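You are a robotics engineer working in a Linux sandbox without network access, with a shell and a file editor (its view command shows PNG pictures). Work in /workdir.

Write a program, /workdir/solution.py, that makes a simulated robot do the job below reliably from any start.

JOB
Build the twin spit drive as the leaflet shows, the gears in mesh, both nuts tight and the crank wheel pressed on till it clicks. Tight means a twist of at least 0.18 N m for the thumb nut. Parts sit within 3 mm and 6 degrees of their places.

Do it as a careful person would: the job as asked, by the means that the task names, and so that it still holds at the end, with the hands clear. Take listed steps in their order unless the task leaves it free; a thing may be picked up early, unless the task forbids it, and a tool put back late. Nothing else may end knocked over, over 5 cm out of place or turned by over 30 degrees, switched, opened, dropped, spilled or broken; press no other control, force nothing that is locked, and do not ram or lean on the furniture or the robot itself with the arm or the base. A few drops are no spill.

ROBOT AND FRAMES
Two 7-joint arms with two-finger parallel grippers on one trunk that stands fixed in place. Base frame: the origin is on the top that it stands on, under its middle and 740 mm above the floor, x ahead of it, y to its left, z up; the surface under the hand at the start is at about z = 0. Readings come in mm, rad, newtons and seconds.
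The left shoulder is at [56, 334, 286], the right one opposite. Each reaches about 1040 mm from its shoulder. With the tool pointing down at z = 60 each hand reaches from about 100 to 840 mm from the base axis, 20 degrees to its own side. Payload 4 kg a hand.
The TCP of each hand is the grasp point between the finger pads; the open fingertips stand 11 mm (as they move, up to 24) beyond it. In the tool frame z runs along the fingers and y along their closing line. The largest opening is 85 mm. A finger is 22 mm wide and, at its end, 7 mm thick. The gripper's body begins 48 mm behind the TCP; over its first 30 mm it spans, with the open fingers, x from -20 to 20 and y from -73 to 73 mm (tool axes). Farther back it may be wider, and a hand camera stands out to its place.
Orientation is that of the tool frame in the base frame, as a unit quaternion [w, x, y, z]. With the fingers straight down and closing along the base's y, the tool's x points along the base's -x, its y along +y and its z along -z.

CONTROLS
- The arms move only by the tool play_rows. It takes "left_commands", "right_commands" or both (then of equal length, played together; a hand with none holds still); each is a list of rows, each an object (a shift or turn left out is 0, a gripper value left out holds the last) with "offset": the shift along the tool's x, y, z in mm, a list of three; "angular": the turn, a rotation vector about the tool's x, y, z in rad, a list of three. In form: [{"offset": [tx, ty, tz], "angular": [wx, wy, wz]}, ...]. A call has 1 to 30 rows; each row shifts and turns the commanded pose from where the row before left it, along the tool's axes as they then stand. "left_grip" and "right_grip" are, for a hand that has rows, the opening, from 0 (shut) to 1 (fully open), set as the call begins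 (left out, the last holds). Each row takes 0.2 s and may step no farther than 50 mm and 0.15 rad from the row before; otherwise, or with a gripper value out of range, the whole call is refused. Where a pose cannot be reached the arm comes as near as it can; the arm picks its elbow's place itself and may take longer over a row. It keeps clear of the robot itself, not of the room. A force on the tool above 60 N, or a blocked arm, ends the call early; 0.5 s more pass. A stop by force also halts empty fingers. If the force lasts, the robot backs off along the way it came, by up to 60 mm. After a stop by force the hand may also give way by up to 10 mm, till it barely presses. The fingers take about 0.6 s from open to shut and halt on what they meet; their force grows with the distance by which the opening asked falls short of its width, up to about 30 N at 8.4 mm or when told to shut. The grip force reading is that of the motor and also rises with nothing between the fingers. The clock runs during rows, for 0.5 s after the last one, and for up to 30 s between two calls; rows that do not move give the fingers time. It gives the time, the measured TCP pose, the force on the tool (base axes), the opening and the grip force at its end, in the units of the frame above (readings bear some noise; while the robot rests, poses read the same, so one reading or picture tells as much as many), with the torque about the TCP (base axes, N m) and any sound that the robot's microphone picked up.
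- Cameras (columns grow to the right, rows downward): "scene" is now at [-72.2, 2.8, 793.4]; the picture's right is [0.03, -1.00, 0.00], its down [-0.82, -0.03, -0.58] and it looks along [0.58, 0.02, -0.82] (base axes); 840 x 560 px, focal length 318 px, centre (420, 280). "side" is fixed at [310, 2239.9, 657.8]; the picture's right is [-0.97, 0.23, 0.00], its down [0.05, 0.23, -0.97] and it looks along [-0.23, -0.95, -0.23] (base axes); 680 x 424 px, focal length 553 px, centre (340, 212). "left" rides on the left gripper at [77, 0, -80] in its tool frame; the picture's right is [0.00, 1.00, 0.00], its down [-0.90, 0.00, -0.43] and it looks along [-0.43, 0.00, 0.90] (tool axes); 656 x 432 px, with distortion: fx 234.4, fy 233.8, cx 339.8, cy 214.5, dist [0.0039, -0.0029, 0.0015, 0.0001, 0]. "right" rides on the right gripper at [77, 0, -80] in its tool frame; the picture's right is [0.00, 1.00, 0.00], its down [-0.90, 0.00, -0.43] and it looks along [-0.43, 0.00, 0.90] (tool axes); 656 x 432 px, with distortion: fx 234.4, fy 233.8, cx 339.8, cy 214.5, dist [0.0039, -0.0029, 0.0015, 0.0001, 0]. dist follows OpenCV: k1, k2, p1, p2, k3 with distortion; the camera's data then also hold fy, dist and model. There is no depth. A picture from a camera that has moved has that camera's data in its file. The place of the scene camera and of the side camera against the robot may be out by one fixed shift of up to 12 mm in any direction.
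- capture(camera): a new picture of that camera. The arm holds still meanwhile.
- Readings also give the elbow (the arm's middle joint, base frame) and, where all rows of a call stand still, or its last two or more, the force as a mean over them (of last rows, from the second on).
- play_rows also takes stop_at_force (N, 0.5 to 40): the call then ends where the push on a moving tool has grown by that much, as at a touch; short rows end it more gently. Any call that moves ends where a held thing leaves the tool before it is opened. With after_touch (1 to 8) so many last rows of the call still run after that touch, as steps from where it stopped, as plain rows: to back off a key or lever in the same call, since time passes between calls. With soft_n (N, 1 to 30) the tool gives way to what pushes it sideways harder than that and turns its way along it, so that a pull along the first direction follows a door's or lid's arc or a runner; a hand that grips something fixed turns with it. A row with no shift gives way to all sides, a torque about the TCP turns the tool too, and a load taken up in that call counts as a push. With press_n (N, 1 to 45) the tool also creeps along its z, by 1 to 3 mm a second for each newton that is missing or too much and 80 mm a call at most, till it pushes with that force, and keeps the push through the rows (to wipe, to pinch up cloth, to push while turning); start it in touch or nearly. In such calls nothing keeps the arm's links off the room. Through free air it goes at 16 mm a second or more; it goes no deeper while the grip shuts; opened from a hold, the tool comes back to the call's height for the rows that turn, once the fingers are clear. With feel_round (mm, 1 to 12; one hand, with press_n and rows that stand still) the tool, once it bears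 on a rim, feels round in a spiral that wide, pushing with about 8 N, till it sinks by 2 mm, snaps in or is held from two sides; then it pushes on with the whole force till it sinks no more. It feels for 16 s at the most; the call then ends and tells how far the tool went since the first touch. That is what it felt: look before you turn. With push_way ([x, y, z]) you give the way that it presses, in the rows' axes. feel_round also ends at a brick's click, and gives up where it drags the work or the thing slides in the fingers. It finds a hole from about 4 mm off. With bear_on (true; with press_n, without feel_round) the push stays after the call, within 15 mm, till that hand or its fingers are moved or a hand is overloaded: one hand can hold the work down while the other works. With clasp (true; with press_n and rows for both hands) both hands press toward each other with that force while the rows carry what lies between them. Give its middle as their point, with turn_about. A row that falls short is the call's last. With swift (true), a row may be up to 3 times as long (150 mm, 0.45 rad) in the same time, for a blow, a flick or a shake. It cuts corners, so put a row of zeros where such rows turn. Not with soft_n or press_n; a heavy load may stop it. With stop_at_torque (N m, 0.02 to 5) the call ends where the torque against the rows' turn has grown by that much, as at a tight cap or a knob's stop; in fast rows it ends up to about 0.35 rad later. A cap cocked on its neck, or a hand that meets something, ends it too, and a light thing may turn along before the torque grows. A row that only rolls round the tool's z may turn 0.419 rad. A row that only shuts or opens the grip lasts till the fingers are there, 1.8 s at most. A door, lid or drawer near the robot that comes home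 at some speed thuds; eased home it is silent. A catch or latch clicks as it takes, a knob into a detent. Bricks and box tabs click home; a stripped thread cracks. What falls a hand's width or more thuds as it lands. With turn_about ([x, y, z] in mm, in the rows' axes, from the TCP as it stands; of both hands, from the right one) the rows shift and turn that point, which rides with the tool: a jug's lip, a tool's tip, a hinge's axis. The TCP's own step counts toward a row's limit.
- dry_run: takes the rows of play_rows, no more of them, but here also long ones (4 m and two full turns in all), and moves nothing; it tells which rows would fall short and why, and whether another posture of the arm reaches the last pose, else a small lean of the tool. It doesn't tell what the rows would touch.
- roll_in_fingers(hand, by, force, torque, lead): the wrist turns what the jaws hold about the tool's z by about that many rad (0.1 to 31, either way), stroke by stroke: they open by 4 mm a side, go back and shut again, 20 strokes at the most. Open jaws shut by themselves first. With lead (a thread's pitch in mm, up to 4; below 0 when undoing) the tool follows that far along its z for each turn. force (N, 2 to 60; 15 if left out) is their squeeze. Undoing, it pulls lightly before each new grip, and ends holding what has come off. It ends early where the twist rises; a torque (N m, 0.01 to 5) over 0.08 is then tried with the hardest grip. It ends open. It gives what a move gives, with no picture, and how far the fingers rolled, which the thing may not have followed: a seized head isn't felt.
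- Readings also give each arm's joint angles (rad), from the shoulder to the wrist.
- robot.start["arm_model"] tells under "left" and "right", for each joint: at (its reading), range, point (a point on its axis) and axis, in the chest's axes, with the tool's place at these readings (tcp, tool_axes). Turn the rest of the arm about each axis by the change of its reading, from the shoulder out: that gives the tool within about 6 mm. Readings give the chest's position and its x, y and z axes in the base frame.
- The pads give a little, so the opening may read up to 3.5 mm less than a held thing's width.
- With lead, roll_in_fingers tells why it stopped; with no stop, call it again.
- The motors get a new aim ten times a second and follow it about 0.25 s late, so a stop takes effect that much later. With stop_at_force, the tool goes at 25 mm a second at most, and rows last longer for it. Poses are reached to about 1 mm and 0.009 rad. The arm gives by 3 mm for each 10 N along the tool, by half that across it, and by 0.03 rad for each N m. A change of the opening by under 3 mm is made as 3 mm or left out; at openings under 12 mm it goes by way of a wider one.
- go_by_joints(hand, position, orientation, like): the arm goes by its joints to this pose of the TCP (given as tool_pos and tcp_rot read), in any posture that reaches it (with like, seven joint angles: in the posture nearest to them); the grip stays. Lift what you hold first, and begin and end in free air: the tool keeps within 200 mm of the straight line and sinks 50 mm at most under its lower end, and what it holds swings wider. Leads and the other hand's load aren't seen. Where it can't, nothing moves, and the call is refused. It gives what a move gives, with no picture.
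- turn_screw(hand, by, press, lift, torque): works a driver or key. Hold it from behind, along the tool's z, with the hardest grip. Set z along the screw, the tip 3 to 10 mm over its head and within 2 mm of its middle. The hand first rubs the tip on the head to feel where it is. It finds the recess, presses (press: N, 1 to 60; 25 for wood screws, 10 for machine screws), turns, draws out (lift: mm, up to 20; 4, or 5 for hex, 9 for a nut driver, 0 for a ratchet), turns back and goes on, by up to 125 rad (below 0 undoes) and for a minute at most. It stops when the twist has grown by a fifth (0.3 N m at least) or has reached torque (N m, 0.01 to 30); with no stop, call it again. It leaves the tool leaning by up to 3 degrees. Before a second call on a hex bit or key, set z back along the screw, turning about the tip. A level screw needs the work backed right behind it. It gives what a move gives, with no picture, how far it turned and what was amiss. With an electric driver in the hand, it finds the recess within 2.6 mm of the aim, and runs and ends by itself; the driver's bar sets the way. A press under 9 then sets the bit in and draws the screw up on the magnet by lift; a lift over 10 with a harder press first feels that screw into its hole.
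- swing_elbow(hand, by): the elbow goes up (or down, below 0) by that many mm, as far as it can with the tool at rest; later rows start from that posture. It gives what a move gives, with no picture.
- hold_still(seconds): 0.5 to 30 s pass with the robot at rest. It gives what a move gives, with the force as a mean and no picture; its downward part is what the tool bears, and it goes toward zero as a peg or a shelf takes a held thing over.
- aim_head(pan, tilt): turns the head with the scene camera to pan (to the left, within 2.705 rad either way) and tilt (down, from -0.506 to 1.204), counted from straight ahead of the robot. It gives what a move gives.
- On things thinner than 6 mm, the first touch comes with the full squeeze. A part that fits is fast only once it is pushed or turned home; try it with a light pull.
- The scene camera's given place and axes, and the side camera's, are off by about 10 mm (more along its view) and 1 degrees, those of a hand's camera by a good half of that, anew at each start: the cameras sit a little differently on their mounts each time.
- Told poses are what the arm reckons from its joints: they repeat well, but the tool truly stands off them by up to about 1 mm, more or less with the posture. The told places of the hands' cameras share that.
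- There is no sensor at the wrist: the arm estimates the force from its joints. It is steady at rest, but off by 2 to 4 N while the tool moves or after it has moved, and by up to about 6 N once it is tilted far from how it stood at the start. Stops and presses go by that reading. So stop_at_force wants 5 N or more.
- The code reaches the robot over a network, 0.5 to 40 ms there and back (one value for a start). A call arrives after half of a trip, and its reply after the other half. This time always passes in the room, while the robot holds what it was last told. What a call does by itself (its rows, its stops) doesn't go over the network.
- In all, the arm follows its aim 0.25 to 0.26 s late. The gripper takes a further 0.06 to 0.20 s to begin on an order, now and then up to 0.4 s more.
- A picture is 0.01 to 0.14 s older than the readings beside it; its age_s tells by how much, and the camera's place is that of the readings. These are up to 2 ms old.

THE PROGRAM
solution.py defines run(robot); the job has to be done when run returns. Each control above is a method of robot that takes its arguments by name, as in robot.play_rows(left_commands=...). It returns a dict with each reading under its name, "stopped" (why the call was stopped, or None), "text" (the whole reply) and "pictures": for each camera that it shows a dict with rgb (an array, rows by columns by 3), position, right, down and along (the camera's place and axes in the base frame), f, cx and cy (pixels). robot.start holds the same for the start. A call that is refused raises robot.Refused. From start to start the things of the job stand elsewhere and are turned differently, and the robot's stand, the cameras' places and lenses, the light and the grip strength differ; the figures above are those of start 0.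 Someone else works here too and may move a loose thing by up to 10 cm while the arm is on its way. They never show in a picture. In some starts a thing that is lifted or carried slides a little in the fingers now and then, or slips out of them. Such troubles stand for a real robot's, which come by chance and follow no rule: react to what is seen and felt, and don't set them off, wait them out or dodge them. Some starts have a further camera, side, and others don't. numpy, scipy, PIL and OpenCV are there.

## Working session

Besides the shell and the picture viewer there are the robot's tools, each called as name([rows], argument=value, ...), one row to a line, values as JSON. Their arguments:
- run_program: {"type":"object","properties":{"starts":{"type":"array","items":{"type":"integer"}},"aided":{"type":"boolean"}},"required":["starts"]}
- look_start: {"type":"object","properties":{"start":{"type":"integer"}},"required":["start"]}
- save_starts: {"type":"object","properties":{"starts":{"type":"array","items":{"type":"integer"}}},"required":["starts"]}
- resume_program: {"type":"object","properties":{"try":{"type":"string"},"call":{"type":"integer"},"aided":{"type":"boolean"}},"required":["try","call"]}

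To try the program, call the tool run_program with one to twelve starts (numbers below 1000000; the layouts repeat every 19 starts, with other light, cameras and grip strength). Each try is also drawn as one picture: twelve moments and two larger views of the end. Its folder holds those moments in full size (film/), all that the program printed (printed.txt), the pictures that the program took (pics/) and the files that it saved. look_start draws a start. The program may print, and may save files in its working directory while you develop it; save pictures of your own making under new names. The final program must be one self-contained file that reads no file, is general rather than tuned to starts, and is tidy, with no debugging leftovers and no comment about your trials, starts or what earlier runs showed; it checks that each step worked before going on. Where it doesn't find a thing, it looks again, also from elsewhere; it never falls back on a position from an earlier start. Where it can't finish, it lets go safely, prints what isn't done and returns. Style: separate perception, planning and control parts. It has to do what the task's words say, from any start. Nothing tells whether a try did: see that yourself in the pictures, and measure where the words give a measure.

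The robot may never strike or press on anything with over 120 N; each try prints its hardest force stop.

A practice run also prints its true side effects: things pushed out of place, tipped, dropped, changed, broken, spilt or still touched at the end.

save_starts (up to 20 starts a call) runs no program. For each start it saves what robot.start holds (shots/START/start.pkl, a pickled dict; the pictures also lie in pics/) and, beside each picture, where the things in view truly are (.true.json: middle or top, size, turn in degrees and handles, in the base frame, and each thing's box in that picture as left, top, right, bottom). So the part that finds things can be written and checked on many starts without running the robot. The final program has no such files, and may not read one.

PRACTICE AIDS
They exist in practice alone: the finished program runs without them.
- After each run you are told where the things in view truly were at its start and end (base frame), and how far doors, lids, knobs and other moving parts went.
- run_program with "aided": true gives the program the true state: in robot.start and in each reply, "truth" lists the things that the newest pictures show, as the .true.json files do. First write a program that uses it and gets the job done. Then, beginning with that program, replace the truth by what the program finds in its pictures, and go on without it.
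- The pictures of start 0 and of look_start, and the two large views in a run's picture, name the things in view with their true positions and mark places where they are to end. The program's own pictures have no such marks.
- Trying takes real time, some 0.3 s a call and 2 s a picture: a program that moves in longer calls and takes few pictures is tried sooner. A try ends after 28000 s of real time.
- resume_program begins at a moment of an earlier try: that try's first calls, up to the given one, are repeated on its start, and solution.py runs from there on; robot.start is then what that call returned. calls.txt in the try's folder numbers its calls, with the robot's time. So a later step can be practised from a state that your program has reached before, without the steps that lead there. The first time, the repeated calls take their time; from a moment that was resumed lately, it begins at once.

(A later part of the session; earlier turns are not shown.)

```bash
cd /workdir && cat src/30_table.py src/21_fit.py
```

```text
# ======================================================================================
# Perception: finding and following the loose parts
# ======================================================================================

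CLUTTER_TOP = 70.0      # nothing loose on the table but the leaflet stands higher
LIKELY = 0.17           # the least likeness at which a part counts as found
STILL_THERE = 0.1       # the least at which it counts as seen where it is expected


class Heights:
    """How high the things on the table stand, for each square millimetre. Away from them, clutter is assumed."""
    CORNER, SIZE = np.array([-400, -1000]), (1700, 2000)

    def __init__(self, things, leaflet, work_area):
        self.top, self.grown = np.full(self.SIZE, LEAFLET_SHEET[2, 2], np.float32), {}
        if leaflet is None:
            return
        self.top[:] = CLUTTER_TOP
        steps = [leaflet(box_corners(front - [10, 10, 0], [220, 106, front[2] + 10]))
                 for front in np.linspace(LEAFLET_SHEET[0], LEAFLET_SHEET[3], 28)]
        solids = [work_area * [1, 1, 0]] + steps + [solid for thing in things for solid in thing.solids]
        for corners in sorted(solids, key=lambda c: c[:, 2].max()):
            outline = np.round((corners[:, :2] - self.CORNER)[:, ::-1] * 16).astype(np.int32)
            cv2.fillConvexPoly(self.top, cv2.convexHull(outline), float(corners[:, 2].max()), shift=4)

    def under(self, points, margin):
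        """The greatest height within a margin round each point."""
        if margin not in self.grown:
            disc = cv2.getStructuringElement(cv2.MORPH_ELLIPSE, (2 * margin + 1,) * 2)
            self.grown[margin] = cv2.dilate(self.top, disc)
        cells = np.clip(np.round(points[..., :2] - self.CORNER).astype(int), 0, np.array(self.SIZE) - 1)
        return self.grown[margin][cells[..., 0], cells[..., 1]]

    def room(self, points, margin):
        """How far each set of points stays above the things."""
        return (points[..., 2] - self.under(points, margin)).min(-1)


def leans(*tilts):
    """Rotations that tip the z axis by these many degrees to all sides."""
    return [turn(heading(side) * np.radians(tilt)) for tilt in tilts
            for side in np.linspace(0, 2 * np.pi, 1 + int(25 * np.sin(np.radians(tilt))), endpoint=False)]


def likely_leans(kind, start, tumbled):
    """Groups of the ways in which a part may lean from an upright pose, the likeliest first."""
    if kind is BRIDGE:
        tilts = ((0.2, 0.4) + (0.6, 0.9, 1.2, 1.57) * tumbled, (0.05, 0.1, 0.16) + (0.22, 0.3) * tumbled)
        return [leans(0), [turn(start.R[:, i] * a) for i in (0, 1) for tilt in tilts[i] for a in (tilt, -tilt)]]
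    if kind.reversible:
        return [leans(0), leans(90)] + [leans(20, 40, 60, 75)] * tumbled
    return [leans(0), leans(11, 22, 34, 46)] + [leans(60, 75, 90, 105, 120, 135, 150, 165, 180)] * tumbled


def rough_poses(views, tints, kind, poses, shifts):
    """Each pose with the shift at which a part's broad edges and its colour suit the views best; the best first.
    The shifts to choose from are the same for all poses, or given for each."""
    found, shape = [], kind.rough if kind is CRANK else kind.shape
    for pose, shifts in zip(poses, np.broadcast_to(shifts, (len(poses), *shifts.shape[-2:]))):
        middle, score = pose(kind.body), np.zeros(len(shifts))
        for view, tint in zip(views, tints):
            _, pixels, _, normals = drawn_edges(view, shape, pose)
            pixels, (nx, ny) = pixels[::1 + len(pixels) // 90], normals[::1 + len(pixels) // 90].T
            moves = (view.project(middle + shifts) - view.project(middle))[:, None]
            weights = np.column_stack([nx * nx - 0.5 * ny * ny, 3 * nx * ny, ny * ny - 0.5 * nx * nx])
            score += np.einsum("spc,pc", sample(view.grain, pixels + moves), weights) / max(len(pixels), 30)
            inner = view.project(pose(0.85 * kind.rough.corners[::3] + 0.15 * kind.body))
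            score += 0.5 * sample(tint, inner + moves).mean(1)
        found.append((score.max(), pose.shifted(shifts[score.argmax()])))
    return [pose for _, pose in sorted(found, key=lambda entry: -entry[0])]


def best_spin(views, kind, pose):
    """The turn about its own axis at which a part's teeth or its knob suit the views best."""
    spins = np.arange(0, kind.period, min(kind.period / 6, 0.15)) if kind.period and kind is not BRIDGE else [0.0]
    return max((pose.spun(wrap(spin, kind.period or 1)) for spin in spins),
               key=lambda p: agreement([match_edges(v, kind.shape, p, 3) for v in views], p, 2.0))


def likeness(views, tints, thing):
    """How well the views bear a part out: the agreement of its edges times how its colours fill its outline."""
    inner, outer = [], []
    for view, tint in zip(views, tints):
        body, near, far = (view.cover(thing.solids, round(mm * view.scale(thing.centre))) & view.clear for mm in (0, 2, 6))
        inner.append(tint[body > 0])
        outer.append(tint[far > near])
    inner, outer = (np.concatenate(values).sum() / max(sum(map(len, values)), 1) for values in (inner, outer))
    return agreement([match_edges(v, thing.kind.shape, thing.pose, 2) for v in views], thing.pose) * max(inner - outer, 0)


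class Table:
    """What is known to stand on the table."""

    def __init__(self):
        self.plate, self.leaflet, self.boards, self.parts = None, None, [], []
        self.last_known = {}

    @property
    def things(self):
        return [self.plate] * (self.plate is not None) + self.boards + self.parts

    def loose(self, kind):
        return [part for part in self.parts if part.kind is kind and not part.fitted]

    def on_spot(self, kind, place):
        """The parts of a kind that stand at a place, or over it."""
        return [part for part in self.parts if part.kind is kind and norm((part.pose.p - place)[:2]) < 12]

    def missing(self, kind):
        return kind.count - sum(part.kind is kind for part in self.parts)

    def spot(self, views):
        """Notes the rough places of the plate, the boards and the leaflet. Returns whether all were seen."""
        plate = spot_plate(views)
        self.boards = [Thing(BRIDGE_BOARD, pose) for pose in spot_boards(views)]
        if plate:
            self.plate, self.leaflet = Thing(PLATE, plate), spot_leaflet(views, plate)
        return self.leaflet is not None and len(self.boards) == 2

    def forget(self, part):
        self.parts.remove(part)
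        self.last_known[part.kind] = part.centre

    def heights(self, without=None):
        area = [thing.corners[::4] + 100 * heading(a) for thing in self.things for a in np.arange(8) * np.pi / 4]
        return Heights([thing for thing in self.things if thing is not without], self.leaflet,
                       np.concatenate(area + [np.zeros((0, 3))]))

    def floors(self, kind, centre, ignore=None):
        """The heights of the level faces that a part near there may rest on."""
        tops = [0.0]
        for thing in self.things:
            for prism in thing.kind.shape.solids if thing is not ignore and thing.pose.tilt < 0.05 else ():
                top = thing.pose(Z * prism.high)[2]
                if prism.radii.max() > 15 and prism.distance(thing.pose.local([*centre[:2], top])) < kind.radius:
                    tops.append(top)
        return [top for top in sorted(tops) if not any(0 < other - top < 2.5 for other in tops)]

    def tint(self, view, kind, ignore=None):
        """How much each pixel looks like that kind of part, rather than like what is known to be there."""
        colours = view.colours
        blue, green = (view.cover([t.solids[0] for t in things]) for things in (self.boards, [self.plate]))
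        ground = np.where(blue, colours["blue"], np.where(green, colours["green"], view.bare_wood))
        suits = kind.suits(view)
        if ignore is None:
            known = [solid for part in self.parts for solid in part.solids] + [self.leaflet(LEAFLET_SHEET)]
            suits = suits * (1 - view.cover(known, 1))
        return (suits * (1 - ground) * view.clear).astype(np.float32)

    def misfit(self, part):
        """How far a part would hover over what is known to be there, or be sunk into it."""
        corners = part.corners
        return abs(min([corners[:, 2].min()] + [t.distance(corners).min() for t in self.things if t is not part]))

    def find(self, views, kind, area, tumbled=False):
        """Adds the missing parts of a kind that the views show within the outline of some points, and returns them."""
        known, before = len(self.parts), None
        while self.missing(kind) and len(self.parts) != before:
            tints, ground = [self.tint(view, kind) for view in views], Heights(self.things, self.leaflet, WHOLE_TABLE)
            found = [self._identify(views, tints, ground, kind, start, tumbled)
                     for start in self._spot(views, tints, ground, kind, area)]
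            before = len(self.parts)
            for score, part in sorted(found, key=lambda entry: -entry[0]):
                if score > LIKELY and self.missing(kind) and all(o.distance(part.centre) > 4 for o in self.parts):
                    self.parts.append(part)
        return self.parts[known:]

    def review(self, views, area):
        """Looks anew for the loose parts in an area that the views don't bear out. One that isn't found keeps its place."""
        for part in [part for part in self.parts if not part.fitted]:
            near = [view for view in views if view.shows(part.corners).all() and view.scale(part.centre) > 0.6]
            if near and likeness(near, [self.tint(view, part.kind, part) for view in near], part) < STILL_THERE:
                self.parts.remove(part)
                if not self.find(views, part.kind, area, tumbled=True):
                    self.parts.append(part)

    def _spot(self, views, tints, ground, kind, area):
        """Rough poses of patches with a part's colours and size."""
        paint = dict(zip(views, tints)).get
        grid = TopMap(area.min(0)[:2], area.max(0)[:2], 4 if kind is BRIDGE else 2, 0)
        level = cv2.GaussianBlur(ground.under(grid.points, 0), (0, 0), 5)
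        grid.points[..., 2] = level + (20 if kind is BRIDGE else kind.body[2])
        layer = grid.blend(views, paint) * grid.within(area)
        if kind is BRIDGE:
            return [pose for pose, _ in grid.rectangles(layer, -layer, (276, 42), 1)]
        reach = 1.2 * kind.radius + 8
        away = norm(np.stack(np.meshgrid(*[np.arange(-(reach // 2), reach // 2 + 1) * 2] * 2), -1))
        disc, ring = away < 0.85 * kind.radius, (away > reach - 5) & (away < reach)
        scores, found = cv2.filter2D(layer, -1, (disc / disc.sum() - 0.6 * ring / ring.sum()).astype(np.float32)), []
        while len(found) <= self.missing(kind) and scores.max() > 0.15:
            found.append(Pose(grid.points[np.unravel_index(scores.argmax(), scores.shape)]))
            scores[norm((grid.points - found[-1].p)[..., :2]) < kind.radius + 6] = 0
        return found

    def _identify(self, views, tints, ground, kind, start, tumbled):
        """The part of that kind that suits the views best near a rough pose, with its likeness.
        It is tried on each level face there, and sunk from above onto whatever stands there."""
        views, tints = zip(*[(v, t) for v, t in zip(views, tints) if v.shows(start.p)] or zip(views, tints))
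        level = grid_points(*[np.arange(-10, 11, 2)] * 2, 0)
        floors = [level + Z * floor for floor in self.floors(kind, start.p)]
        spins = np.arange(3) * kind.period / 3 if kind.teeth else (-0.03, 0, 0.03) if kind is BRIDGE else (0,)
        fits = []
        for rank, turns in enumerate(likely_leans(kind, start, tumbled)):
            poses = [Pose(start.p - R @ kind.body, R @ start.R).spun(spin) for R in turns for spin in spins]
            poses = [pose.raised(-pose(kind.shape.corners)[:, 2].min()) for pose in poses]
            searches = [(np.concatenate(floors), 3)] if rank else [(shifts, 1) for shifts in floors]
            if tumbled:
                sunk = [level - Z * ground.room(pose(kind.shape.corners[::3]) + level[:, None], 0)[:, None] for pose in poses]
                searches.append((np.array(sunk), 2))
            for pose in (p for shifts, count in searches for p in rough_poses(views, tints, kind, poses, shifts)[:count]):
                part = self._settled(views, kind, pose)
                score = likeness(views, tints, part)
                fits.append((score * (1 - 0.12 * (part.pose.tilt > 0.1) - 0.3 * ramp(self.misfit(part), 2.5, 6)), score, part))
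            if max(fit[0] for fit in fits) > 0.42:
                break
        return max(fits, key=lambda fit: fit[0])[1:]

    def _settled(self, views, kind, pose):
        """A part fitted to the views from a rough pose."""
        give = np.array([2, 2, 1, 0.1, 0.1, 0.1]) * (1 if pose.tilt > 0.01 else np.array([1, 1, 0, 0, 0, 1]))
        if kind is CRANK:
            pose = best_spin(views, kind, fit_shape(views, kind.rough, pose, give * [1, 1, 1, 1, 1, 0], (3, 2))[0])
        if pose.tilt > 0.01:
            pose = fit_shape(views, kind.shape, pose, give)[0]
        return Thing(kind, self._at_rest(views, Thing(kind, pose)))

    def _at_rest(self, views, part):
        """A part's pose, fitted again as it has to lie: on a level face, and upright or on its side if nearly so."""
        kind, pose, centre = part.kind, part.pose, part.centre
        posed = [axis for axis in (Z, -Z, unit(pose.axis * [1, 1, 0])) if axis @ pose.axis > np.cos(2 / kind.radius ** 0.95)]
        if posed:
            R = turn_onto(pose.axis, posed[0]) @ pose.R
            pose = Pose(centre - R @ kind.body, R)
        lowest = pose(kind.shape.corners)[:, 2].min()
        drop = min((floor - lowest for floor in self.floors(kind, centre, part)), key=abs)
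        rests, tilt = abs(drop) < 3.5, 0.0 if posed else 0.05
        return fit_shape(views, kind.shape, pose.raised(drop * rests), [2, 2, 0 if rests else 1.5, tilt, tilt, 0.1],
                         about=Pose(centre))[0]

    def follow(self, view, part):
        """Fits a known loose part to a new view. Returns its likeness, and keeps the old pose if that is poor."""
        known, tint = part.pose, self.tint(view, part.kind, ignore=part)
        part.pose = rough_poses([view], [tint], part.kind, [known], grid_points(*[np.arange(-4, 5)] * 2, 0))[0]
        if known.tilt > 0.01:
            part.pose = fit_shape([view], part.kind.shape, part.pose, [1, 1, 1, 0.04, 0.04, 0.1])[0]
        part.pose = self._at_rest([view], part)
        score = likeness([view], [tint], part)
        if score < STILL_THERE:
            part.pose = known
        return score

    def follow_plate(self, view, held=()):
        """The plate's pose as a view shows it, which takes out the small error of the arm that holds the camera."""
        pose, score = fit_shape([view.behind(self.parts + list(held))], PLATE.shape, self.plate.pose,
                                [1, 1, 0.7, 0, 0, 0.006], (4, 3, 2, 2))
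        return pose if score > 0.2 else self.plate.pose

    def follow_teeth(self, view, held):
        """Brings the turn of the fitted gears up to date."""
        for gear in [part for part in self.parts if part.fitted and part.kind.teeth]:
            views = [view.behind([held] + [part for part in self.parts if part is not gear and part.fitted])]
            start = best_spin(views, gear.kind, gear.pose)
            pose, score = fit_shape(views, gear.kind.shape, start, [0.7, 0.7, 0, 0, 0, 0.1])
            if score > 0.25:
                gear.pose = gear.pose.spun_like(pose)

    def on_post(self, view, kind, home, highest):
        """The part that a view shows on a pin, stud or shaft, up to some way above its home, and its likeness."""
        tint = self.tint(view, kind, ignore=kind)
        poses = [home.raised(rise) for rise in np.arange(0, highest + 2, 2)]
        parts = [Thing(kind, fit_shape([view], kind.shape, best_spin([view], kind, pose), [0.4, 0.4, 2, 0.02, 0.02, 0.1])[0])
                 for pose in [home] + rough_poses([view], [tint], kind, poses, np.zeros((1, 3)))[:2]]
        return max(((part, likeness([view], [tint], part)) for part in parts), key=lambda entry: entry[1])


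def squared_up(kind, held, width):
    """How a part sits once the pads have closed on it: midway between them and parallel to their faces."""
    level = np.clip(held.local([0, 0, fingertip(width) - 5])[2], 0, kind.height)
    R = turn_onto(held.axis, held.axis * [1, 0, 1]) @ held.R
    if kind is BRIDGE:
        R = turn_onto(R[:, 1], Y * np.sign(R[1, 1])) @ R
    return Pose(held(Z * level) * [1, 0, 1] - R[:, 2] * level, R)


def find_in_hand(view, kind, held, width):
    """Where a part sits in the fingers: as it sat before, or slid, or slid and swung. Returns that with its agreement."""
    tool, tint = view.tool, kind.suits(view).astype(np.float32)
    pivot, held = Pose([0, 0, fingertip(width) - 6]), squared_up(kind, held, width)
    slides = grid_points(np.arange(-12, 13), 0, np.arange(-3, 4)) @ tool.R.T
    before, *swung = [tool @ pivot.nudged([0, 0, 0, 0, step * min(0.1, 4 / kind.radius), 0]) @ pivot.inverse() @ held
                      for step in (0, 1, -1, 2, -2, 3, -3, 4, -4)]
    spins = np.arange(3) * kind.period / 3 if kind.teeth else (0,)
    starts = [before]
    for poses, depths in (([before.spun(spin) for spin in spins], (-4, 2, 8, 14, 20)), (swung, (-4, 2, 8))):
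        deeper = [pose.shifted(depth * tool.axis) for pose in poses for depth in depths]
        starts += rough_poses([view], [tint], kind, deeper, slides)[:2]
    give = [2, 0.4, 2, 0.01, min(0.06, 3 / kind.radius), 0.01 if kind is BRIDGE else 0.1 * bool(kind.period)]
    fits = []
    for start, doubt in zip(starts, (0.0, 0.1, 0.1, 0.2, 0.2)):
        start = best_spin([view], kind, start) if kind.teeth else start
        axes = np.column_stack([np.cross(tool.R[:, 1], start.axis), tool.R[:, 1], start.axis])
        pose, score = fit_shape([view], kind.shape, start, give, (4, 3, 2, 2), Pose(start(kind.body), axes))
        explained = (score - 0.15) * len(drawn_edges(view, kind.shape, pose)[0])
        slid = norm(pose.spun_like(before)(kind.shape.corners) - before(kind.shape.corners)).max()
        clash = min(0.0, kind.shape.distance(pose.local(tool(finger_points(round(width + 4))))).min())
        fits.append((explained * np.exp(-doubt - (slid / 14) ** 2 - (clash / 4) ** 2), tool.inverse() @ pose, score))
    return max(fits, key=lambda fit: fit[0])[1:]


class Prism:
    """A star-shaped outline drawn up from one height to another, or a hole of that shape."""

    def __init__(self, outline, low, high, centre=(0, 0), hole=False, ends="low high", fine=False, square=False):
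        """ends: which rims show as edges. fine: its side lines don't. square: the outline is a rectangle."""
        self.outline = np.array(outline, float)
        self.low, self.high, self.centre = low, high, np.array(centre, float)
        self.hole, self.ends, self.fine, self.square = hole, ends, fine, square
        self.tangents = unit(np.roll(self.outline, -1, 0) - np.roll(self.outline, 1, 0))
        self.normals = self.tangents[:, ::-1] * [1, -1]
        self.angles, self.radii = azimuth(self.outline), norm(self.outline)

    @classmethod
    def round(cls, radius, low, high, lobes=0, depth=0.0, spacing=1.5, **more):
        angles = np.linspace(0, 2 * np.pi, 4 * lobes or int(max(6.3 * radius, 30) / spacing), endpoint=False)
        radii = radius - depth * (1 - np.cos(lobes * angles)) / 2
        return cls(heading(angles)[:, :2] * radii[:, None], low, high, **more)

    @classmethod
    def block(cls, length, width, low, high, spacing=5, **more):
        corners = np.array([[1, -1], [1, 1], [-1, 1], [-1, -1], [1, -1]]) * [length / 2, width / 2]
        sides = [np.linspace(a, b, int(norm(b - a) / spacing) + 1, endpoint=False) for a, b in zip(corners, corners[1:])]
        return cls(np.concatenate(sides), low, high, square=True, **more)

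    def distance(self, points):
        """Signed distance from the box or the cylinder round the prism."""
        flat = points[..., :2] - self.centre
        wide = np.abs(flat) - self.outline.max(0) if self.square else norm(flat)[..., None] - self.radii.max()
        beyond = np.concatenate([wide, np.abs(points[..., 2:] - (self.low + self.high) / 2) - (self.high - self.low) / 2], -1)
        return norm(np.maximum(beyond, 0)) + np.minimum(beyond.max(-1), 0)

    def holds(self, points, slack=0.0):
        inside = self.distance(points) < slack
        if not self.square:
            flat = points[inside][:, :2] - self.centre
            inside[inside] = norm(flat) < np.interp(azimuth(flat), self.angles, self.radii, period=2 * np.pi) + slack
        return inside

    def corners(self):
        flat = self.outline + self.centre
        return np.concatenate([np.column_stack([flat, np.full(len(flat), z)]) for z in (self.low, self.high)])

    def edges(self, eye):
        """Points and directions of the rims and side lines that face an eye."""
        flat = self.outline + self.centre
        facing = ((eye[:2] - flat) * self.normals).sum(1) > 0
        points, tangents = [np.zeros((0, 3))], [np.zeros((0, 3))]
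        for end, z, open_to_eye in (("low", self.low, eye[2] < self.low), ("high", self.high, eye[2] > self.high)):
            keep = (facing & (not self.hole)) | open_to_eye
            if end in self.ends:
                points.append(np.column_stack([flat[keep], np.full(keep.sum(), z)]))
                tangents.append(np.column_stack([self.tangents[keep], np.zeros(keep.sum())]))
        if not self.hole and not self.fine:
            heights = np.arange(self.low + 1.5, self.high - 1, 1.5)
            for i in np.flatnonzero(facing != np.roll(facing, 1)):
                points.append(np.column_stack([np.tile((flat[i] + flat[i - 1]) / 2, (len(heights), 1)), heights]))
                tangents.append(np.tile(Z, (len(heights), 1)))
        return np.concatenate(points), np.concatenate(tangents)


class Shape:
    """A thing made of prisms, in its own frame with z up from its foot."""

    def __init__(self, *prisms):
        self.prisms = prisms
        self.solids, self.holes = [p for p in prisms if not p.hole], [p for p in prisms if p.hole]
        self.corners = np.concatenate([p.corners() for p in self.solids])

    def distance(self, points):
        return np.min([p.distance(points) for p in self.solids], 0)

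    def holds(self, points, slack=0.0):
        inside = np.any([p.holds(points, slack) for p in self.solids], 0)
        for hole in self.holes:
            inside &= ~hole.holds(points, -slack)
        return inside

    def edges(self, eye):
        points, tangents = (np.concatenate(a) for a in zip(*(p.edges(eye) for p in self.prisms)))
        sight = points[:, None] + unit(eye - points)[:, None] * np.geomspace(1.5, 70, 18)[:, None]
        free = ~self.holds(sight, -0.3).any(1)
        return points[free], tangents[free]


class Wires:
    """Straight edges that are always in view."""

    def __init__(self, segments):
        lines = [np.linspace(a, b, int(norm(b - a)) + 1) for a, b in np.array(segments, float)]
        self.points = np.concatenate(lines)
        self.tangents = np.concatenate([np.tile(unit(line[1] - line[0]), (len(line), 1)) for line in lines])

    def edges(self, _eye):
        return self.points, self.tangents


@dataclass
class Matches:
    """Points of a shape, with the edges that one view shows near them."""
    view: View
    points: np.ndarray
    pixels: np.ndarray
    normals: np.ndarray
    weights: np.ndarray

    def misses(self, pose, camera=None):
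        return ((self.view.project(pose(self.points), camera) - self.pixels) * self.normals).sum(1)


def drawn_edges(view, shape, pose):
    """The points of a shape's edges that a view should show, with their pixels and the ways along and across."""
    points, tangents = shape.edges(pose.local(view.pose.p))
    keep = view.shows(pose(points))
    points, tangents = points[keep], tangents[keep]
    pixels = view.project(pose(points))
    along = unit(view.project(pose(points + 0.2 * tangents)) - pixels)
    return points, pixels, along, along[:, ::-1] * [1, -1]


def match_edges(view, shape, pose, reach):
    """Searches across each visible edge of the shape, up to reach pixels, for an edge in the picture."""
    points, pixels, along, normals = drawn_edges(view, shape, pose)
    steps = np.arange(-reach - 0.5, reach + 0.6, 0.5)
    line = pixels[:, None] + steps[:, None] * normals[:, None]
    dx, dy = (sample(slope, line, cv2.INTER_CUBIC) for slope in view.slopes)
    across, lengthwise = (norm(dx * d[:, :1, None] + dy * d[:, 1:, None]) for d in (normals, along))
    strength = np.maximum(across - lengthwise, 0)[:, 1:-1]
    peak = (across[:, 1:-1] >= across[:, 2:]) & (across[:, 1:-1] > across[:, :-2])
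    best = np.argmax(peak * np.sqrt(strength) * np.exp(-(steps[1:-1] / reach) ** 2), 1)
    rows = np.arange(len(points))
    before, at, after = (across[rows, best + k] for k in range(3))
    offset = steps[best + 1] + 0.25 * (before - after) / np.minimum(before - 2 * at + after, -1e-6)
    strength = (peak * strength)[rows, best]
    weights = strength ** 2 / (strength ** 2 + 4.0 ** 2)
    return Matches(view, points, pixels + np.clip(offset, -reach, reach)[:, None] * normals, normals, weights)


def descend(residuals, start, weights, tolerance, prior, rounds=3):
    """Robust Gauss-Newton steps; prior gives residuals that are never discounted."""
    x = np.array(start, float)
    for _ in range(rounds):
        r, p = residuals(x), prior(x)
        tries = x + 1e-4 * np.eye(len(x))
        J = np.column_stack([residuals(t) - r for t in tries]) / 1e-4
        K = np.column_stack([prior(t) - p for t in tries]) / 1e-4
        w = weights / (1 + (r / tolerance) ** 2) ** 2
        H = J.T @ (J * w[:, None]) + K.T @ K + 1e-6 * np.eye(len(x))
        x -= np.linalg.solve(H, J.T @ (w * r) + K.T @ p)
    return x


def agreement(matches, pose, tolerance=1.0):
    """The share of a shape's visible edges that the pictures bear out."""
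    values = [m.weights * np.exp(-(m.misses(pose) / tolerance) ** 2) for m in matches]
    return float(np.concatenate(values).sum() / max(sum(map(len, values)), 25))


def fit_shape(views, shape, pose, give, reaches=(3, 3, 2, 2), about=None):
    """Moves a shape onto its edges in the views. give: how far it may shift along and turn about the axes
    of a frame, which is its own unless one is given. Returns the pose and its agreement."""
    about, give = (about or pose).rigid(), np.array(give, float)
    free, within = np.eye(6)[give > 0], (about.inverse() @ pose).rigid()
    step = np.zeros(len(free))
    for reach in reaches:
        matches = [match_edges(v, shape, pose, reach) for v in views]

        def misses(x):
            moved = about.nudged(x @ free) @ within
            return np.concatenate([m.misses(moved) for m in matches])

        step = descend(misses, step, np.concatenate([m.weights for m in matches]), 0.6 * reach,
                       lambda x: x / give[give > 0], rounds=2)
        pose = about.nudged(step @ free) @ within
    return pose, agreement(matches, pose)
```

```bash
cd /workdir && grep -h -i "refus" runs/018_*/trace.txt | cut -c1-330 | head -12; echo; cat dev/sub.py dev/build.sh dev/drive.py dev/brief.sh
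```

```text
137 REFUSED go_by_joints it found no way there; nothing moved
137 PRINT REFUSED 137 go_by_joints it found no way there; nothing moved
137 REFUSED go_by_joints it found no way there; nothing moved
137 PRINT REFUSED 137 go_by_joints it found no way there; nothing moved
137 REFUSED go_by_joints it found no way there; nothing moved
137 PRINT REFUSED 137 go_by_joints it found no way there; nothing moved
137 REFUSED go_by_joints it found no way there; nothing moved
137 PRINT REFUSED 137 go_by_joints it found no way there; nothing moved
137 REFUSED go_by_joints it found no way there; nothing moved
137 PRINT REFUSED 137 go_by_joints it found no way there; nothing moved
137 REFUSED go_by_joints it found no way there; nothing moved
137 PRINT REFUSED 137 go_by_joints it found no way there; nothing moved

def sub(path,old,new):
    path='/workdir/src/'+path if not path.startswith(('/','src','dev')) else path
    s=open(path).read();assert s.count(old)==1,(path,old[:60],s.count(old));open(path,'w').write(s.replace(old,new))
def between(path,a,b,new):
    path='/workdir/src/'+path if not path.startswith(('/','src','dev')) else path
    s=open(path).read();i=s.index(a);j=s.index(b,i) if b else len(s);open(path,'w').write(s[:i]+new+s[j:])
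#!/bin/bash
# build.sh            final program
# build.sh dev [FROM] [STOP] [extra]
cd /workdir
if [ "$1" = dev ]; then (cat src/*.py; echo; echo "_FROM=${2:-None};_STOP=${3:-99}"; cat dev/drive.py $4) > solution.py; else cat src/*.py > solution.py; fi
python -m pyflakes solution.py 2>/dev/null | head; python -c "import ast;ast.parse(open('solution.py').read())"; wc -l solution.py


# ---------------------------------------------------------------- development driver
import pickle,time,traceback
np.set_printoptions(precision=2,suppress=True,linewidth=150)
_T=open('trace.txt','w')
def tr(*a): print(_R.n,*a,file=_T,flush=True)
class Recorder:
    def __init__(s,robot):
        s._r=robot;s.start=robot.start;s.Refused=robot.Refused;s.f=open('log.pkl','wb');s.n=0;s.t0=time.time();s.clock=0
        s.note('start',robot.start)
    def note(s,*a): pickle.dump(a,s.f);s.f.flush()
    def __getattr__(s,name):
        def f(**k):
            try: r=getattr(s._r,name)(**k)
            except s.Refused as e:
                s.note('refused',name,k,str(e));tr('REFUSED',name,str(e)[:200]);print('REFUSED',s.n,name,str(e)[:100]);raise
            s.n+=1;s.note('call',s.n,name,k,r);s.clock=r.get('clock',s.clock)
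            odd=[l for l in r.get('text','').split('\n') if not l.startswith(('left_','right_','clock','chest','head p','truth','left j','right j','stopped'))and l.strip() and name!='capture']
            if name!='capture':
                h=k.get('hand') or ('left' if 'left_commands' in k else 'right')
                o={a:(b if not isinstance(b,(list,float)) else round(b,2) if isinstance(b,float) else len(b)) for a,b in k.items() if a not in('hand','position','orientation','like','push_way')}
                tr('  .',name[:4],h[0],str(o).replace("'",'').replace('left_','').replace('right_','').replace('commands','n') if o else '',r[h+'_tool_pos'],'F',r[h+'_force'],'w',r[h+'_grip_width'],'t',r['clock'],(r['stopped'] or '')[:90],odd or '')
            if any('lean' in l for l in odd): print('!!',s.n,odd)
            return r
        return f
_KINDS={k.name:k for k in(PLATE,GEAR_BOARD,BRIDGE_BOARD,DRIVE_GEAR,SPIT_GEAR,IDLER,SLEEVE,BRIDGE,NUT,CRANK)}
def _pp(p): return f'{p.p} t{np.degrees(p.tilt):.1f} y{np.degrees(p.yaw):.1f}'
def _th(t): return (t.kind.name,t.pose.p,t.pose.R,t.fitted)
def _state(job):
    T=job.table
    return dict(n=_R.n,things=[_th(t) for t in T.things],leaflet=(T.leaflet.p,T.leaflet.R),done=len(SEATS)-len(job.to_do),
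      lenses={c:(l.error,l.calibrated,[l.wood[None]]*5) for c,l in job.rig.lenses.items()},last={k.name:v for k,v in T.last_known.items()},rests=job.arms.planner.rests)
def _wrap(owner,name,after):
    get=(lambda:globals()[name]) if owner is None else (lambda:getattr(owner,name))
    f=get()
    def g(*a,**k):
        t=time.process_time();r=f(*a,**k);after(r,time.process_time()-t,*a,**k);return r
    if owner is None: globals()[name]=g
    else: setattr(owner,name,g)
def _ap(a): return 'None' if a is None else f'{a.hand} {a.tool.p} tilt{np.degrees(np.pi-a.tool.tilt):.0f} open{a.opening:.0f} c{a.cost:.1f}'
def _snap(tag,*a): _R.note('see',_R.n,tag,_state(_J),*a)
_wrap(None,'find_in_hand',lambda r,t,v,k,h,w:(tr('inhand',k.name,h.p,'->',r[0].p,f'pitch {np.degrees(np.arcsin(h.R[0,2])):.1f}->{np.degrees(np.arcsin(r[0].R[0,2])):.1f} roll {np.degrees(np.arcsin(r[0].R[1,2])):.1f} a{r[1]:.2f}'),_snap('inhand',k.name,(h.p,h.R),(r[0].p,r[0].R))))
_wrap(None,'calibrate',lambda r,t,v,p:tr('calibrate',_pp(r[0]),round(r[1],2),v[0].lens.error))
_wrap(Table,'follow',lambda r,t,s,v,p:(tr('follow',p.kind.name,_pp(p.pose),f'L{r:.2f}'),_snap('follow',_th(p))))
_wrap(Table,'follow_plate',lambda r,t,s,v,h=():tr('plate',r.p-s.plate.pose.p,round(np.degrees(wrap(r.yaw-s.plate.pose.yaw)),2),'POOR'*(r is s.plate.pose)))
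_wrap(Table,'on_post',lambda r,t,s,v,k,home,hi:(tr('on_post',k.name,r[0].pose.p-home.p,f't{np.degrees(r[0].pose.tilt):.1f} L{r[1]:.2f}'),_snap('on_post',_th(r[0]),(home.p,home.R))))
_wrap(Table,'find',lambda r,t,s,v,k,area,**m:(tr('find',k.name,len(v),[_pp(p.pose) for p in s.loose(k)],f'{t:.0f}s'),_snap('find',k.name,len(v),area)))
_wrap(Planner,'pick',lambda r,t,s,th,seats,*a:tr('plan pick',th.kind.name,_ap(r),'' if r is None else f'pitch{np.degrees(np.arccos(min(1,abs((r.tool.inverse()@th.pose).R[2,2])))):.0f}',f'{t:.0f}s'))
_wrap(Planner,'restage',lambda r,t,s,th,seats:tr('plan restage',th.kind.name,_pp(th.pose),_ap(r[0]),r[0] and f'w{r[0].grip.width} pitch{np.degrees(r[0].grip.pitch):.0f} to {_pp(r[1][0])}',f'{t:.0f}s'))
_wrap(Planner,'shove',lambda r,t,s,th:tr('plan shove',_ap(r[0]),r[1],f'{t:.0f}s'))
_wrap(Planner,'place',lambda r,t,*a:tr('plan place',_ap(r)))
_wrap(Planner,'touch',lambda r,t,*a:tr('plan touch',_ap(r)))
_wrap(Arms,'lower',lambda r,t,*a,**k:tr(f'gap {r:.1f}'))
_fill=Job.fill
def _f(job,seat):
    st=_state(job);_R.note('checkpoint',st);tr('=== step',st['done'],seat.kind.name,'t',_R.clock,'real',round(time.time()-_R.t0))
    if st['done']==_STOP: raise Failure('stop')
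    return _fill(job,seat)
Job.fill=_f
_print=print
def print(*a,**k):
    if 'file' in k: return _print(*a,**k)
    tr('PRINT',*a)
    if not str(a[0]).endswith(' is on.'): _print(_R.n,*a)
_init=Job.__init__;_prep=Job.prepare
def _i(job,robot):
    global _J
    _J=job;_init(job,robot)
Job.__init__=_i
def _restore(job):
    T=job.table;st=_ST;th=[Thing(_KINDS[n],Pose(p,R),f) for n,p,R,f in st['things']]
    T.plate,T.boards,T.parts=th[0],th[1:3],th[3:];T.leaflet=Pose(*st['leaflet']);T.last_known={_KINDS[k]:v for k,v in st['last'].items()}
    job.to_do=SEATS[st['done']:];job.arms.planner.rests=st['rests']
    for c,(e,cal,w) in st['lenses'].items(): l=job.rig.lenses[c];l.error,l.calibrated,l.woods=e,cal,list(w)
_run=run
def run(robot):
    global _R,_ST
    _R=Recorder(robot)
    if _FROM:
        f=open(_FROM[0]+'/log.pkl','rb');first=pickle.load(f)[1]
        while True:
            r=pickle.load(f)
            if r[0]=='checkpoint' and r[1]['done']==_FROM[1]: break
        _ST=r[1];_R.n=_ST['n'];Job.prepare=_restore
        now=dict(robot.start);now.pop('pictures',None)
        f=open(_FROM[0]+'/log.pkl','rb');R={}
        while True:
            r=pickle.load(f)
            if r[0]=='start': R.update(r[1]);first=dict(r[1])
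            if r[0]=='call': R.update(r[4])
            if r[0]=='checkpoint' and r[1]['done']==_FROM[1]: break
        _R.start={**R,**now,'pictures':first['pictures']};_R.note('start',_R.start)
        _v=Rig.__init__
        def _ri(rig,robot):
            _v(rig,robot)
            for h in HANDS: rig.first_views[h].opening=85.
        Rig.__init__=_ri
    _run(_R)
    print('real',round(time.time()-_R.t0),'cpu',round(time.process_time()),'sim',_R.clock)
#!/bin/bash
# one line per step
python - "$@" <<'PY'
import sys,re
for d in sys.argv[1:]:
    print(d);out=''
    for l in open(d+'/trace.txt'):
        n,l=l.rstrip().split(' ',1);l=l.strip();w=l.split()
        if l.startswith('==='): print(out);out=f"{n} {w[3][:5]} t{w[-3].split('.')[0]}:"
        elif l.startswith('calibrate'): out+=' cal '+re.search(r'y\S+ (\S+)',l)[1]
        elif l.startswith('follow'): out+=' '+w[-1]
        elif l.startswith('inhand'):
            m=re.search(r'\[(.*)\] -> \[(.*)\] pitch (\S+)->(\S+) roll \S+ a(\S+)',l);a,b=[list(map(float,m[i].split())) for i in(1,2)]
            out+=f" h{m[5][1:]}"+(f"({b[0]-a[0]:+.1f},{b[2]-a[2]:+.1f},{float(m[4])-float(m[3]):+.0f})" if max(abs(b[0]-a[0]),abs(b[2]-a[2]),abs(float(m[4])-float(m[3]))/2)>1 else '')
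        elif l.startswith('gap'): out+=f' g{w[1]}' if float(w[1])>1.2 else ''
        elif l.startswith('on_post'): m=re.search(r'\[(.*)\] t(\S+) L(\S+)',l);out+=f" P{float(m[1].split()[2]):.1f}/{m[3][1:]}"
        elif l.startswith('plan p') and 'tilt0' not in l: out+=' '+w[1]+('None' if 'None' in l else re.search(r'tilt\d+',l)[0][4:])
        elif 'POOR' in l: out+=' POOR'
        elif l.startswith('. roll'): out+=' R'+re.search(r'rolled: (-?\d+\.\d)',l)[1]+'!'*('asked' in l)
        elif 'press_n' in l: out+=' W'+re.search(r'press_n: (\d+)',l)[1]
        elif l.startswith('PRINT') and 'is on' not in l: out+=f' [{n} {l[6:70]}]'
        elif l.startswith('find') and out[:1].isdigit(): out+=' find'+'-'*('[]' in l)
        if 'heard' in l: out+=' <'+re.search(r"heard: ([^']*)",l)[1]+'>'
    print(out)
PY
```

```bash
cd /workdir && awk '$1>=128&&$1<=291' runs/018_start58/trace.txt | cut -c1-190 | grep -v "capture" | head -150
```

```text
128 plate [0.29 2.   0.4 ] -0.17 
128 on_post spacer sleeve [0.5  0.44 1.56] t0.2 L0.46
128 PRINT The spacer sleeve is on.
128 === step 6 spacer sleeve t 255.2 real 597
128 plan pick spacer sleeve None  1s
128 plan pick spacer sleeve left [482.91 295.13  28.26] tilt25 open36 c15.4 pitch65 1s
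128 plan restage spacer sleeve [791.36 266.55   8.83] t90.0 y44.8 left [778.36 272.73  31.55] tilt19 open36 c8.7 w18.0 pitch105 to [451.71 295.13   8.85] t90.0 y0.0 10s
129   . play l {n: 1, grip: 0.42} [374.3, 155.9, 113.2] F [-1.9, -0.3, -0.4] w 35.8 t 268.0  
130   . go_b l  [764.5, 258.7, 123.7] F [-0.3, 0.7, 0.8] w 35.8 t 271.4  
131 follow spacer sleeve [789.83 266.69   8.84] t90.0 y45.0 L0.46
132   . play l {n: 6, stop_at_force: 8} [772.6, 270.1, 56.1] F [-0.5, 0.9, 2.2] w 35.8 t 274.8  
132 gap -0.2
133 follow spacer sleeve [789.66 266.67   8.84] t90.0 y44.9 L0.46
134   . play l {n: 7, stop_at_force: 8} [777.5, 272.3, 31.8] F [-0.7, 0.7, 0.0] w 35.8 t 276.8  
134 gap 0.2
135   . play l {n: 1, grip: 0.0} [777.4, 272.4, 31.7] F [-1.2, 0.6, 0.6] w 17.3 t 277.9  
136   . play l {n: 8} [763.6, 258.4, 120.1] F [-1.0, 0.7, 1.0] w 17.3 t 280.0  
137 inhand spacer sleeve [17.88 -0.   19.37] -> [16.39  0.14 20.42] pitch -75.1->-75.5 roll -0.0 a0.60
137 plan place left [465.97 295.27  32.72] tilt15 open30 c2.7
137 REFUSED go_by_joints it found no way there; nothing moved
137 PRINT REFUSED 137 go_by_joints it found no way there; nothing moved
137 REFUSED go_by_joints it found no way there; nothing moved
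137 PRINT REFUSED 137 go_by_joints it found no way there; nothing moved
137 REFUSED go_by_joints it found no way there; nothing moved
137 PRINT REFUSED 137 go_by_joints it found no way there; nothing moved
137 REFUSED go_by_joints it found no way there; nothing moved
137 PRINT REFUSED 137 go_by_joints it found no way there; nothing moved
137 REFUSED go_by_joints it found no way there; nothing moved
137 PRINT REFUSED 137 go_by_joints it found no way there; nothing moved
137 PRINT Trying again: the left arm finds no way.
137 plan place None
137 plan place left [465.97 295.27  32.72] tilt15 open30 c3.0
138   . go_b l  [466.4, 295.3, 124.9] F [0.5, -0.7, -0.4] w 17.3 t 291.9  
139 inhand spacer sleeve [16.39  0.14 20.42] -> [16.27  0.06 20.67] pitch -75.5->-74.9 roll 0.0 a0.82
140   . play l {n: 9, stop_at_force: 8} [465.5, 295.3, 44.6] F [0.4, 0.4, 0.0] w 17.3 t 295.9  
140 gap -0.4
141   . play l {n: 6, stop_at_force: 8} [465.9, 295.0, 32.7] F [-0.1, -0.8, 0.9] w 17.3 t 297.9 stopped in row 6 (left hand): the force on the tool changed by as much as was asked; the c 
141 gap -0.3
142   . play l {n: 1, grip: 0.35} [466.7, 295.7, 32.7] F [0.0, 0.1, -0.3] w 30.4 t 298.9  
143   . play l {n: 8} [466.9, 296.0, 113.6] F [0.2, -0.2, -1.5] w 30.4 t 301.0  
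144 follow spacer sleeve [478.4  298.05   8.85] t90.0 y-89.7 L0.50
144 plan pick spacer sleeve None  2s
144 plan pick spacer sleeve left [482.91 295.13  28.26] tilt25 open36 c15.8 pitch65 1s
144 plan restage spacer sleeve [478.4  298.05   8.85] t90.0 y-89.7 left [465.9  297.11  28.54] tilt3 open36 c2.4 w18.0 pitch90 to [451.71 295.13   8.85] t90.0 y0.0 10s
145   . play l {n: 1, grip: 0.42} [466.8, 296.0, 113.4] F [0.2, -0.1, -1.4] w 36.5 t 313.9  
146   . go_b l  [466.5, 293.1, 120.6] F [-0.9, 0.2, 0.2] w 36.5 t 315.8  
147 follow spacer sleeve [478.48 298.12   8.83] t90.0 y-90.0 L0.41
148   . play l {n: 6, stop_at_force: 8} [465.2, 295.8, 51.3] F [-0.1, 0.6, -0.9] w 36.5 t 319.2  
148 gap -0.5
149 follow spacer sleeve [477.97 297.81   8.85] t90.0 y-89.7 L0.55
150   . play l {n: 7, stop_at_force: 8} [465.2, 296.7, 28.3] F [0.2, 0.4, 0.4] w 36.5 t 321.2  
150 gap -0.2
151   . play l {n: 1, grip: 0.0} [465.7, 296.9, 28.4] F [0.1, -0.1, -0.2] w 17.9 t 322.5  
152   . play l {n: 8} [464.9, 293.3, 117.0] F [-1.1, 0.0, -0.5] w 17.9 t 324.6  
153 inhand spacer sleeve [12.23  0.   19.59] -> [11.68  0.02 19.63] pitch -89.9->-89.9 roll -0.1 a0.79
153 plan place left [465.08 295.14  28.5 ] tilt0 open30 c0.6
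154   . go_b l  [465.4, 295.3, 120.2] F [-0.5, -0.1, -0.4] w 17.9 t 326.2  
155 inhand spacer sleeve [11.68  0.02 19.63] -> [11.64  0.03 19.67] pitch -89.9->-89.8 roll -0.0 a0.77
156   . play l {n: 9, stop_at_force: 8} [464.1, 294.2, 40.3] F [0.2, -0.9, 0.0] w 17.9 t 330.3  
156 gap -0.3
157   . play l {n: 6, stop_at_force: 8} [464.5, 294.8, 28.3] F [-0.5, 0.5, 1.5] w 17.9 t 332.2 stopped in row 6 (left hand): the force on the tool changed by as much as was asked; the c 
157 gap -0.3
158   . play l {n: 1, grip: 0.35} [464.5, 294.8, 28.2] F [-0.3, 0.3, 0.9] w 29.4 t 333.1  
159   . play l {n: 8} [464.9, 294.2, 111.4] F [-0.8, 1.0, -0.3] w 29.4 t 335.2  
160 follow spacer sleeve [477.24 295.86   8.85] t90.0 y-89.8 L0.47
160 plan pick spacer sleeve None  2s
160 plan pick spacer sleeve left [482.91 295.13  28.26] tilt25 open36 c16.0 pitch65 1s
160 plan restage spacer sleeve [477.24 295.86   8.85] t90.0 y-89.8 left [464.74 295.09  28.55] tilt2 open36 c1.9 w18.0 pitch90 to [451.71 295.13   8.85] t90.0 y0.0 10s
161   . play l {n: 1, grip: 0.42} [464.9, 294.1, 111.2] F [-0.7, 1.1, -0.4] w 35.5 t 348.1  
162   . go_b l  [465.0, 291.8, 120.6] F [0.2, 0.2, 0.1] w 35.5 t 349.2  
163 follow spacer sleeve [477.14 295.95   8.84] t90.0 y-89.5 L0.44
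164   . play l {n: 6, stop_at_force: 8} [464.2, 293.9, 51.4] F [-0.5, -0.3, 0.8] w 35.5 t 352.6  
164 gap -0.2
165 follow spacer sleeve [477.09 295.62   8.84] t90.0 y-89.5 L0.57
166   . play l {n: 7, stop_at_force: 8} [464.6, 295.4, 28.6] F [-0.2, -0.3, 0.6] w 35.5 t 354.6  
166 gap 0.1
167   . play l {n: 1, grip: 0.0} [464.6, 295.4, 28.6] F [-0.1, -0.4, 0.9] w 17.9 t 355.5  
168   . play l {n: 8} [464.4, 291.9, 116.9] F [-0.3, 0.2, 0.4] w 17.9 t 357.6  
169 inhand spacer sleeve [12.49  0.   19.75] -> [11.57  0.04 19.88] pitch -90.0->-89.6 roll -0.1 a0.79
169 plan place left [465.26 295.15  28.8 ] tilt0 open30 c0.6
170   . go_b l  [465.7, 295.5, 121.0] F [-0.4, -1.4, -0.7] w 17.9 t 359.1  
171 inhand spacer sleeve [11.57  0.04 19.88] -> [11.45  0.01 20.04] pitch -89.6->-89.6 roll 0.0 a0.81
172   . play l {n: 9, stop_at_force: 8} [464.9, 294.4, 40.7] F [0.1, 1.1, 0.7] w 17.9 t 363.3  
172 gap -0.3
173   . play l {n: 6, stop_at_force: 8} [465.5, 295.0, 28.5] F [-2.1, -0.5, 1.8] w 17.9 t 365.3 stopped in row 6 (left hand): the force on the tool changed by as much as was asked; the c 
173 gap -0.5
174   . play l {n: 1, grip: 0.35} [465.5, 295.0, 28.4] F [-1.8, -0.7, 0.8] w 29.4 t 366.2  
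175   . play l {n: 8} [465.6, 294.6, 111.9] F [0.7, 0.1, 0.6] w 29.4 t 368.3  
176 follow spacer sleeve [477.7  296.3    8.85] t90.0 y-89.9 L0.44
176 plan pick spacer sleeve None  1s
176 plan pick spacer sleeve left [482.91 295.13  28.26] tilt25 open36 c16.0 pitch65 1s
176 plan restage spacer sleeve [477.7  296.3    8.85] t90.0 y-89.9 left [465.2  297.86  28.5 ] tilt5 open36 c2.1 w18.0 pitch90 to [451.71 295.13   8.85] t90.0 y0.0 10s
177   . play l {n: 1, grip: 0.42} [465.5, 294.7, 111.6] F [0.1, -0.1, -0.9] w 35.5 t 380.6  
178   . go_b l  [465.5, 305.4, 120.7] F [-1.0, -0.5, 0.1] w 35.5 t 381.9  
179 follow spacer sleeve [477.91 296.13   8.85] t90.0 y-89.8 L0.44
180   . play l {n: 6, stop_at_force: 8} [465.0, 299.0, 51.9] F [0.6, 0.1, 1.1] w 35.5 t 385.2  
180 gap -0.7
181 follow spacer sleeve [477.55 295.99   8.83] t90.0 y-89.9 L0.60
182   . play l {n: 7, stop_at_force: 8} [465.0, 298.3, 29.1] F [0.0, -1.1, 0.5] w 35.5 t 387.3  
182 gap 0.6
183   . play l {n: 1, grip: 0.0} [465.0, 298.3, 29.0] F [0.0, -1.1, 0.7] w 17.6 t 388.2  
184   . play l {n: 8} [465.0, 304.9, 117.5] F [-0.4, 0.3, -0.4] w 17.6 t 390.3  
185 inhand spacer sleeve [12.66  0.   20.21] -> [12.11 -0.03 20.3 ] pitch -89.7->-89.4 roll 0.0 a0.80
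185 plan place left [464.81 295.11  29.28] tilt1 open30 c0.7
186   . go_b l  [465.1, 295.5, 120.9] F [-0.9, 0.0, -0.2] w 17.6 t 391.9  
187 inhand spacer sleeve [12.11 -0.03 20.3 ] -> [12.13 -0.02 20.28] pitch -89.4->-89.4 roll 0.0 a0.78
188   . play l {n: 10, stop_at_force: 8} [465.2, 294.7, 41.5] F [0.2, -1.5, 0.7] w 17.6 t 396.0  
188 gap 0.2
189   . play l {n: 6, stop_at_force: 8} [464.6, 294.8, 29.2] F [-0.9, 0.8, 0.3] w 17.6 t 398.1 stopped in row 6 (left hand): the force on the tool changed by as much as was asked; the c 
189 gap -0.1
190   . play l {n: 1, grip: 0.35} [464.6, 294.9, 29.1] F [-0.5, 1.1, -0.3] w 29.4 t 399.0  
191   . play l {n: 8} [465.2, 295.5, 111.7] F [-0.4, 0.6, 0.6] w 29.4 t 401.1  
192 follow spacer sleeve [477.43 296.28   8.85] t90.0 y-89.7 L0.48
192 plan pick spacer sleeve None  2s
192 plan pick spacer sleeve left [482.91 295.13  28.26] tilt25 open36 c16.0 pitch65 1s
192 plan restage spacer sleeve [477.43 296.28   8.85] t90.0 y-89.7 left [464.92 297.98  28.48] tilt5 open36 c2.2 w18.0 pitch90 to [451.71 295.13   8.85] t90.0 y0.0 10s
193   . play l {n: 1, grip: 0.42} [465.2, 295.4, 111.6] F [-0.4, 0.7, 0.6] w 35.5 t 413.2  
194   . go_b l  [464.6, 306.7, 120.5] F [-0.4, -0.4, 0.8] w 35.5 t 414.5  
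195 follow spacer sleeve [477.66 296.45   8.85] t90.0 y-89.7 L0.42
196   . play l {n: 6, stop_at_force: 8} [465.8, 299.8, 53.0] F [0.5, -0.9, 0.9] w 35.5 t 417.8  
196 gap 0.1
197 follow spacer sleeve [477.43 296.2    8.85] t90.0 y-89.5 L0.59
198   . play l {n: 7, stop_at_force: 8} [464.5, 298.6, 28.0] F [0.0, 0.1, 1.1] w 35.5 t 419.9  
198 gap -0.5
199   . play l {n: 1, grip: 0.0} [464.5, 298.6, 28.0] F [-0.2, 0.0, 1.2] w 17.6 t 421.0  
200   . play l {n: 8} [465.5, 305.8, 116.6] F [-0.2, 0.7, 0.7] w 17.6 t 423.1  
201 inhand spacer sleeve [12.8   0.   19.38] -> [11.83 -0.05 19.28] pitch -89.7->-89.9 roll 0.0 a0.80
201 plan place left [464.86 295.09  28.12] tilt0 open30 c0.7
202   . go_b l  [465.1, 294.8, 120.0] F [-0.6, 0.8, -0.8] w 17.6 t 424.7  
203 inhand spacer sleeve [11.83 -0.05 19.28] -> [11.77 -0.02 19.35] pitch -89.9->-89.9 roll -0.0 a0.81
204   . play l {n: 9, stop_at_force: 8} [464.6, 295.5, 40.1] F [1.3, -1.3, -0.8] w 17.6 t 428.7  
204 gap -0.1
205   . play l {n: 6, stop_at_force: 8} [464.8, 295.3, 28.4] F [-2.6, -0.4, 1.9] w 17.6 t 430.5 stopped in row 6 (left hand): the force on the tool changed by as much as was asked; the c 
205 gap 0.2
206   . play l {n: 1, grip: 0.35} [464.8, 295.2, 28.3] F [-2.2, -0.3, 0.9] w 30.4 t 431.6  
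207   . play l {n: 8} [464.1, 295.7, 111.7] F [0.0, 0.0, -0.3] w 30.4 t 433.7  
208 follow spacer sleeve [477.54 297.58   8.85] t90.0 y-89.7 L0.44
208 PRINT Trying again: no grip was found that brings the spacer sleeve to its place.
208 plan pick spacer sleeve None  1s
208 plan pick spacer sleeve left [482.91 295.13  28.26] tilt25 open36 c16.3 pitch65 1s
208 plan restage spacer sleeve [477.54 297.58   8.85] t90.0 y-89.7 left [465.05 296.87  28.55] tilt2 open36 c3.7 w18.0 pitch90 to [451.71 295.13   8.85] t90.0 y0.0 8s
209   . play l {n: 1, grip: 0.42} [464.1, 295.5, 111.5] F [0.2, -0.1, -0.1] w 36.5 t 443.7  
210   . go_b l  [465.0, 294.0, 120.2] F [-1.1, -0.2, 0.0] w 36.5 t 453.7  
211 follow spacer sleeve [475.09 297.33   8.84] t90.0 y-89.7 L0.52
212   . play l {n: 6, stop_at_force: 8} [462.2, 295.3, 51.1] F [-0.9, 0.7, 1.2] w 36.5 t 457.1  
212 gap -0.4
213 follow spacer sleeve [475.19 297.02   8.84] t90.0 y-89.9 L0.56
214   . play l {n: 7, stop_at_force: 8} [463.0, 296.5, 28.9] F [-0.1, 0.1, 1.2] w 36.5 t 459.1  
214 gap 0.4
215   . play l {n: 1, grip: 0.0} [463.0, 296.5, 29.0] F [0.2, 0.2, 1.6] w 17.9 t 460.2  
```

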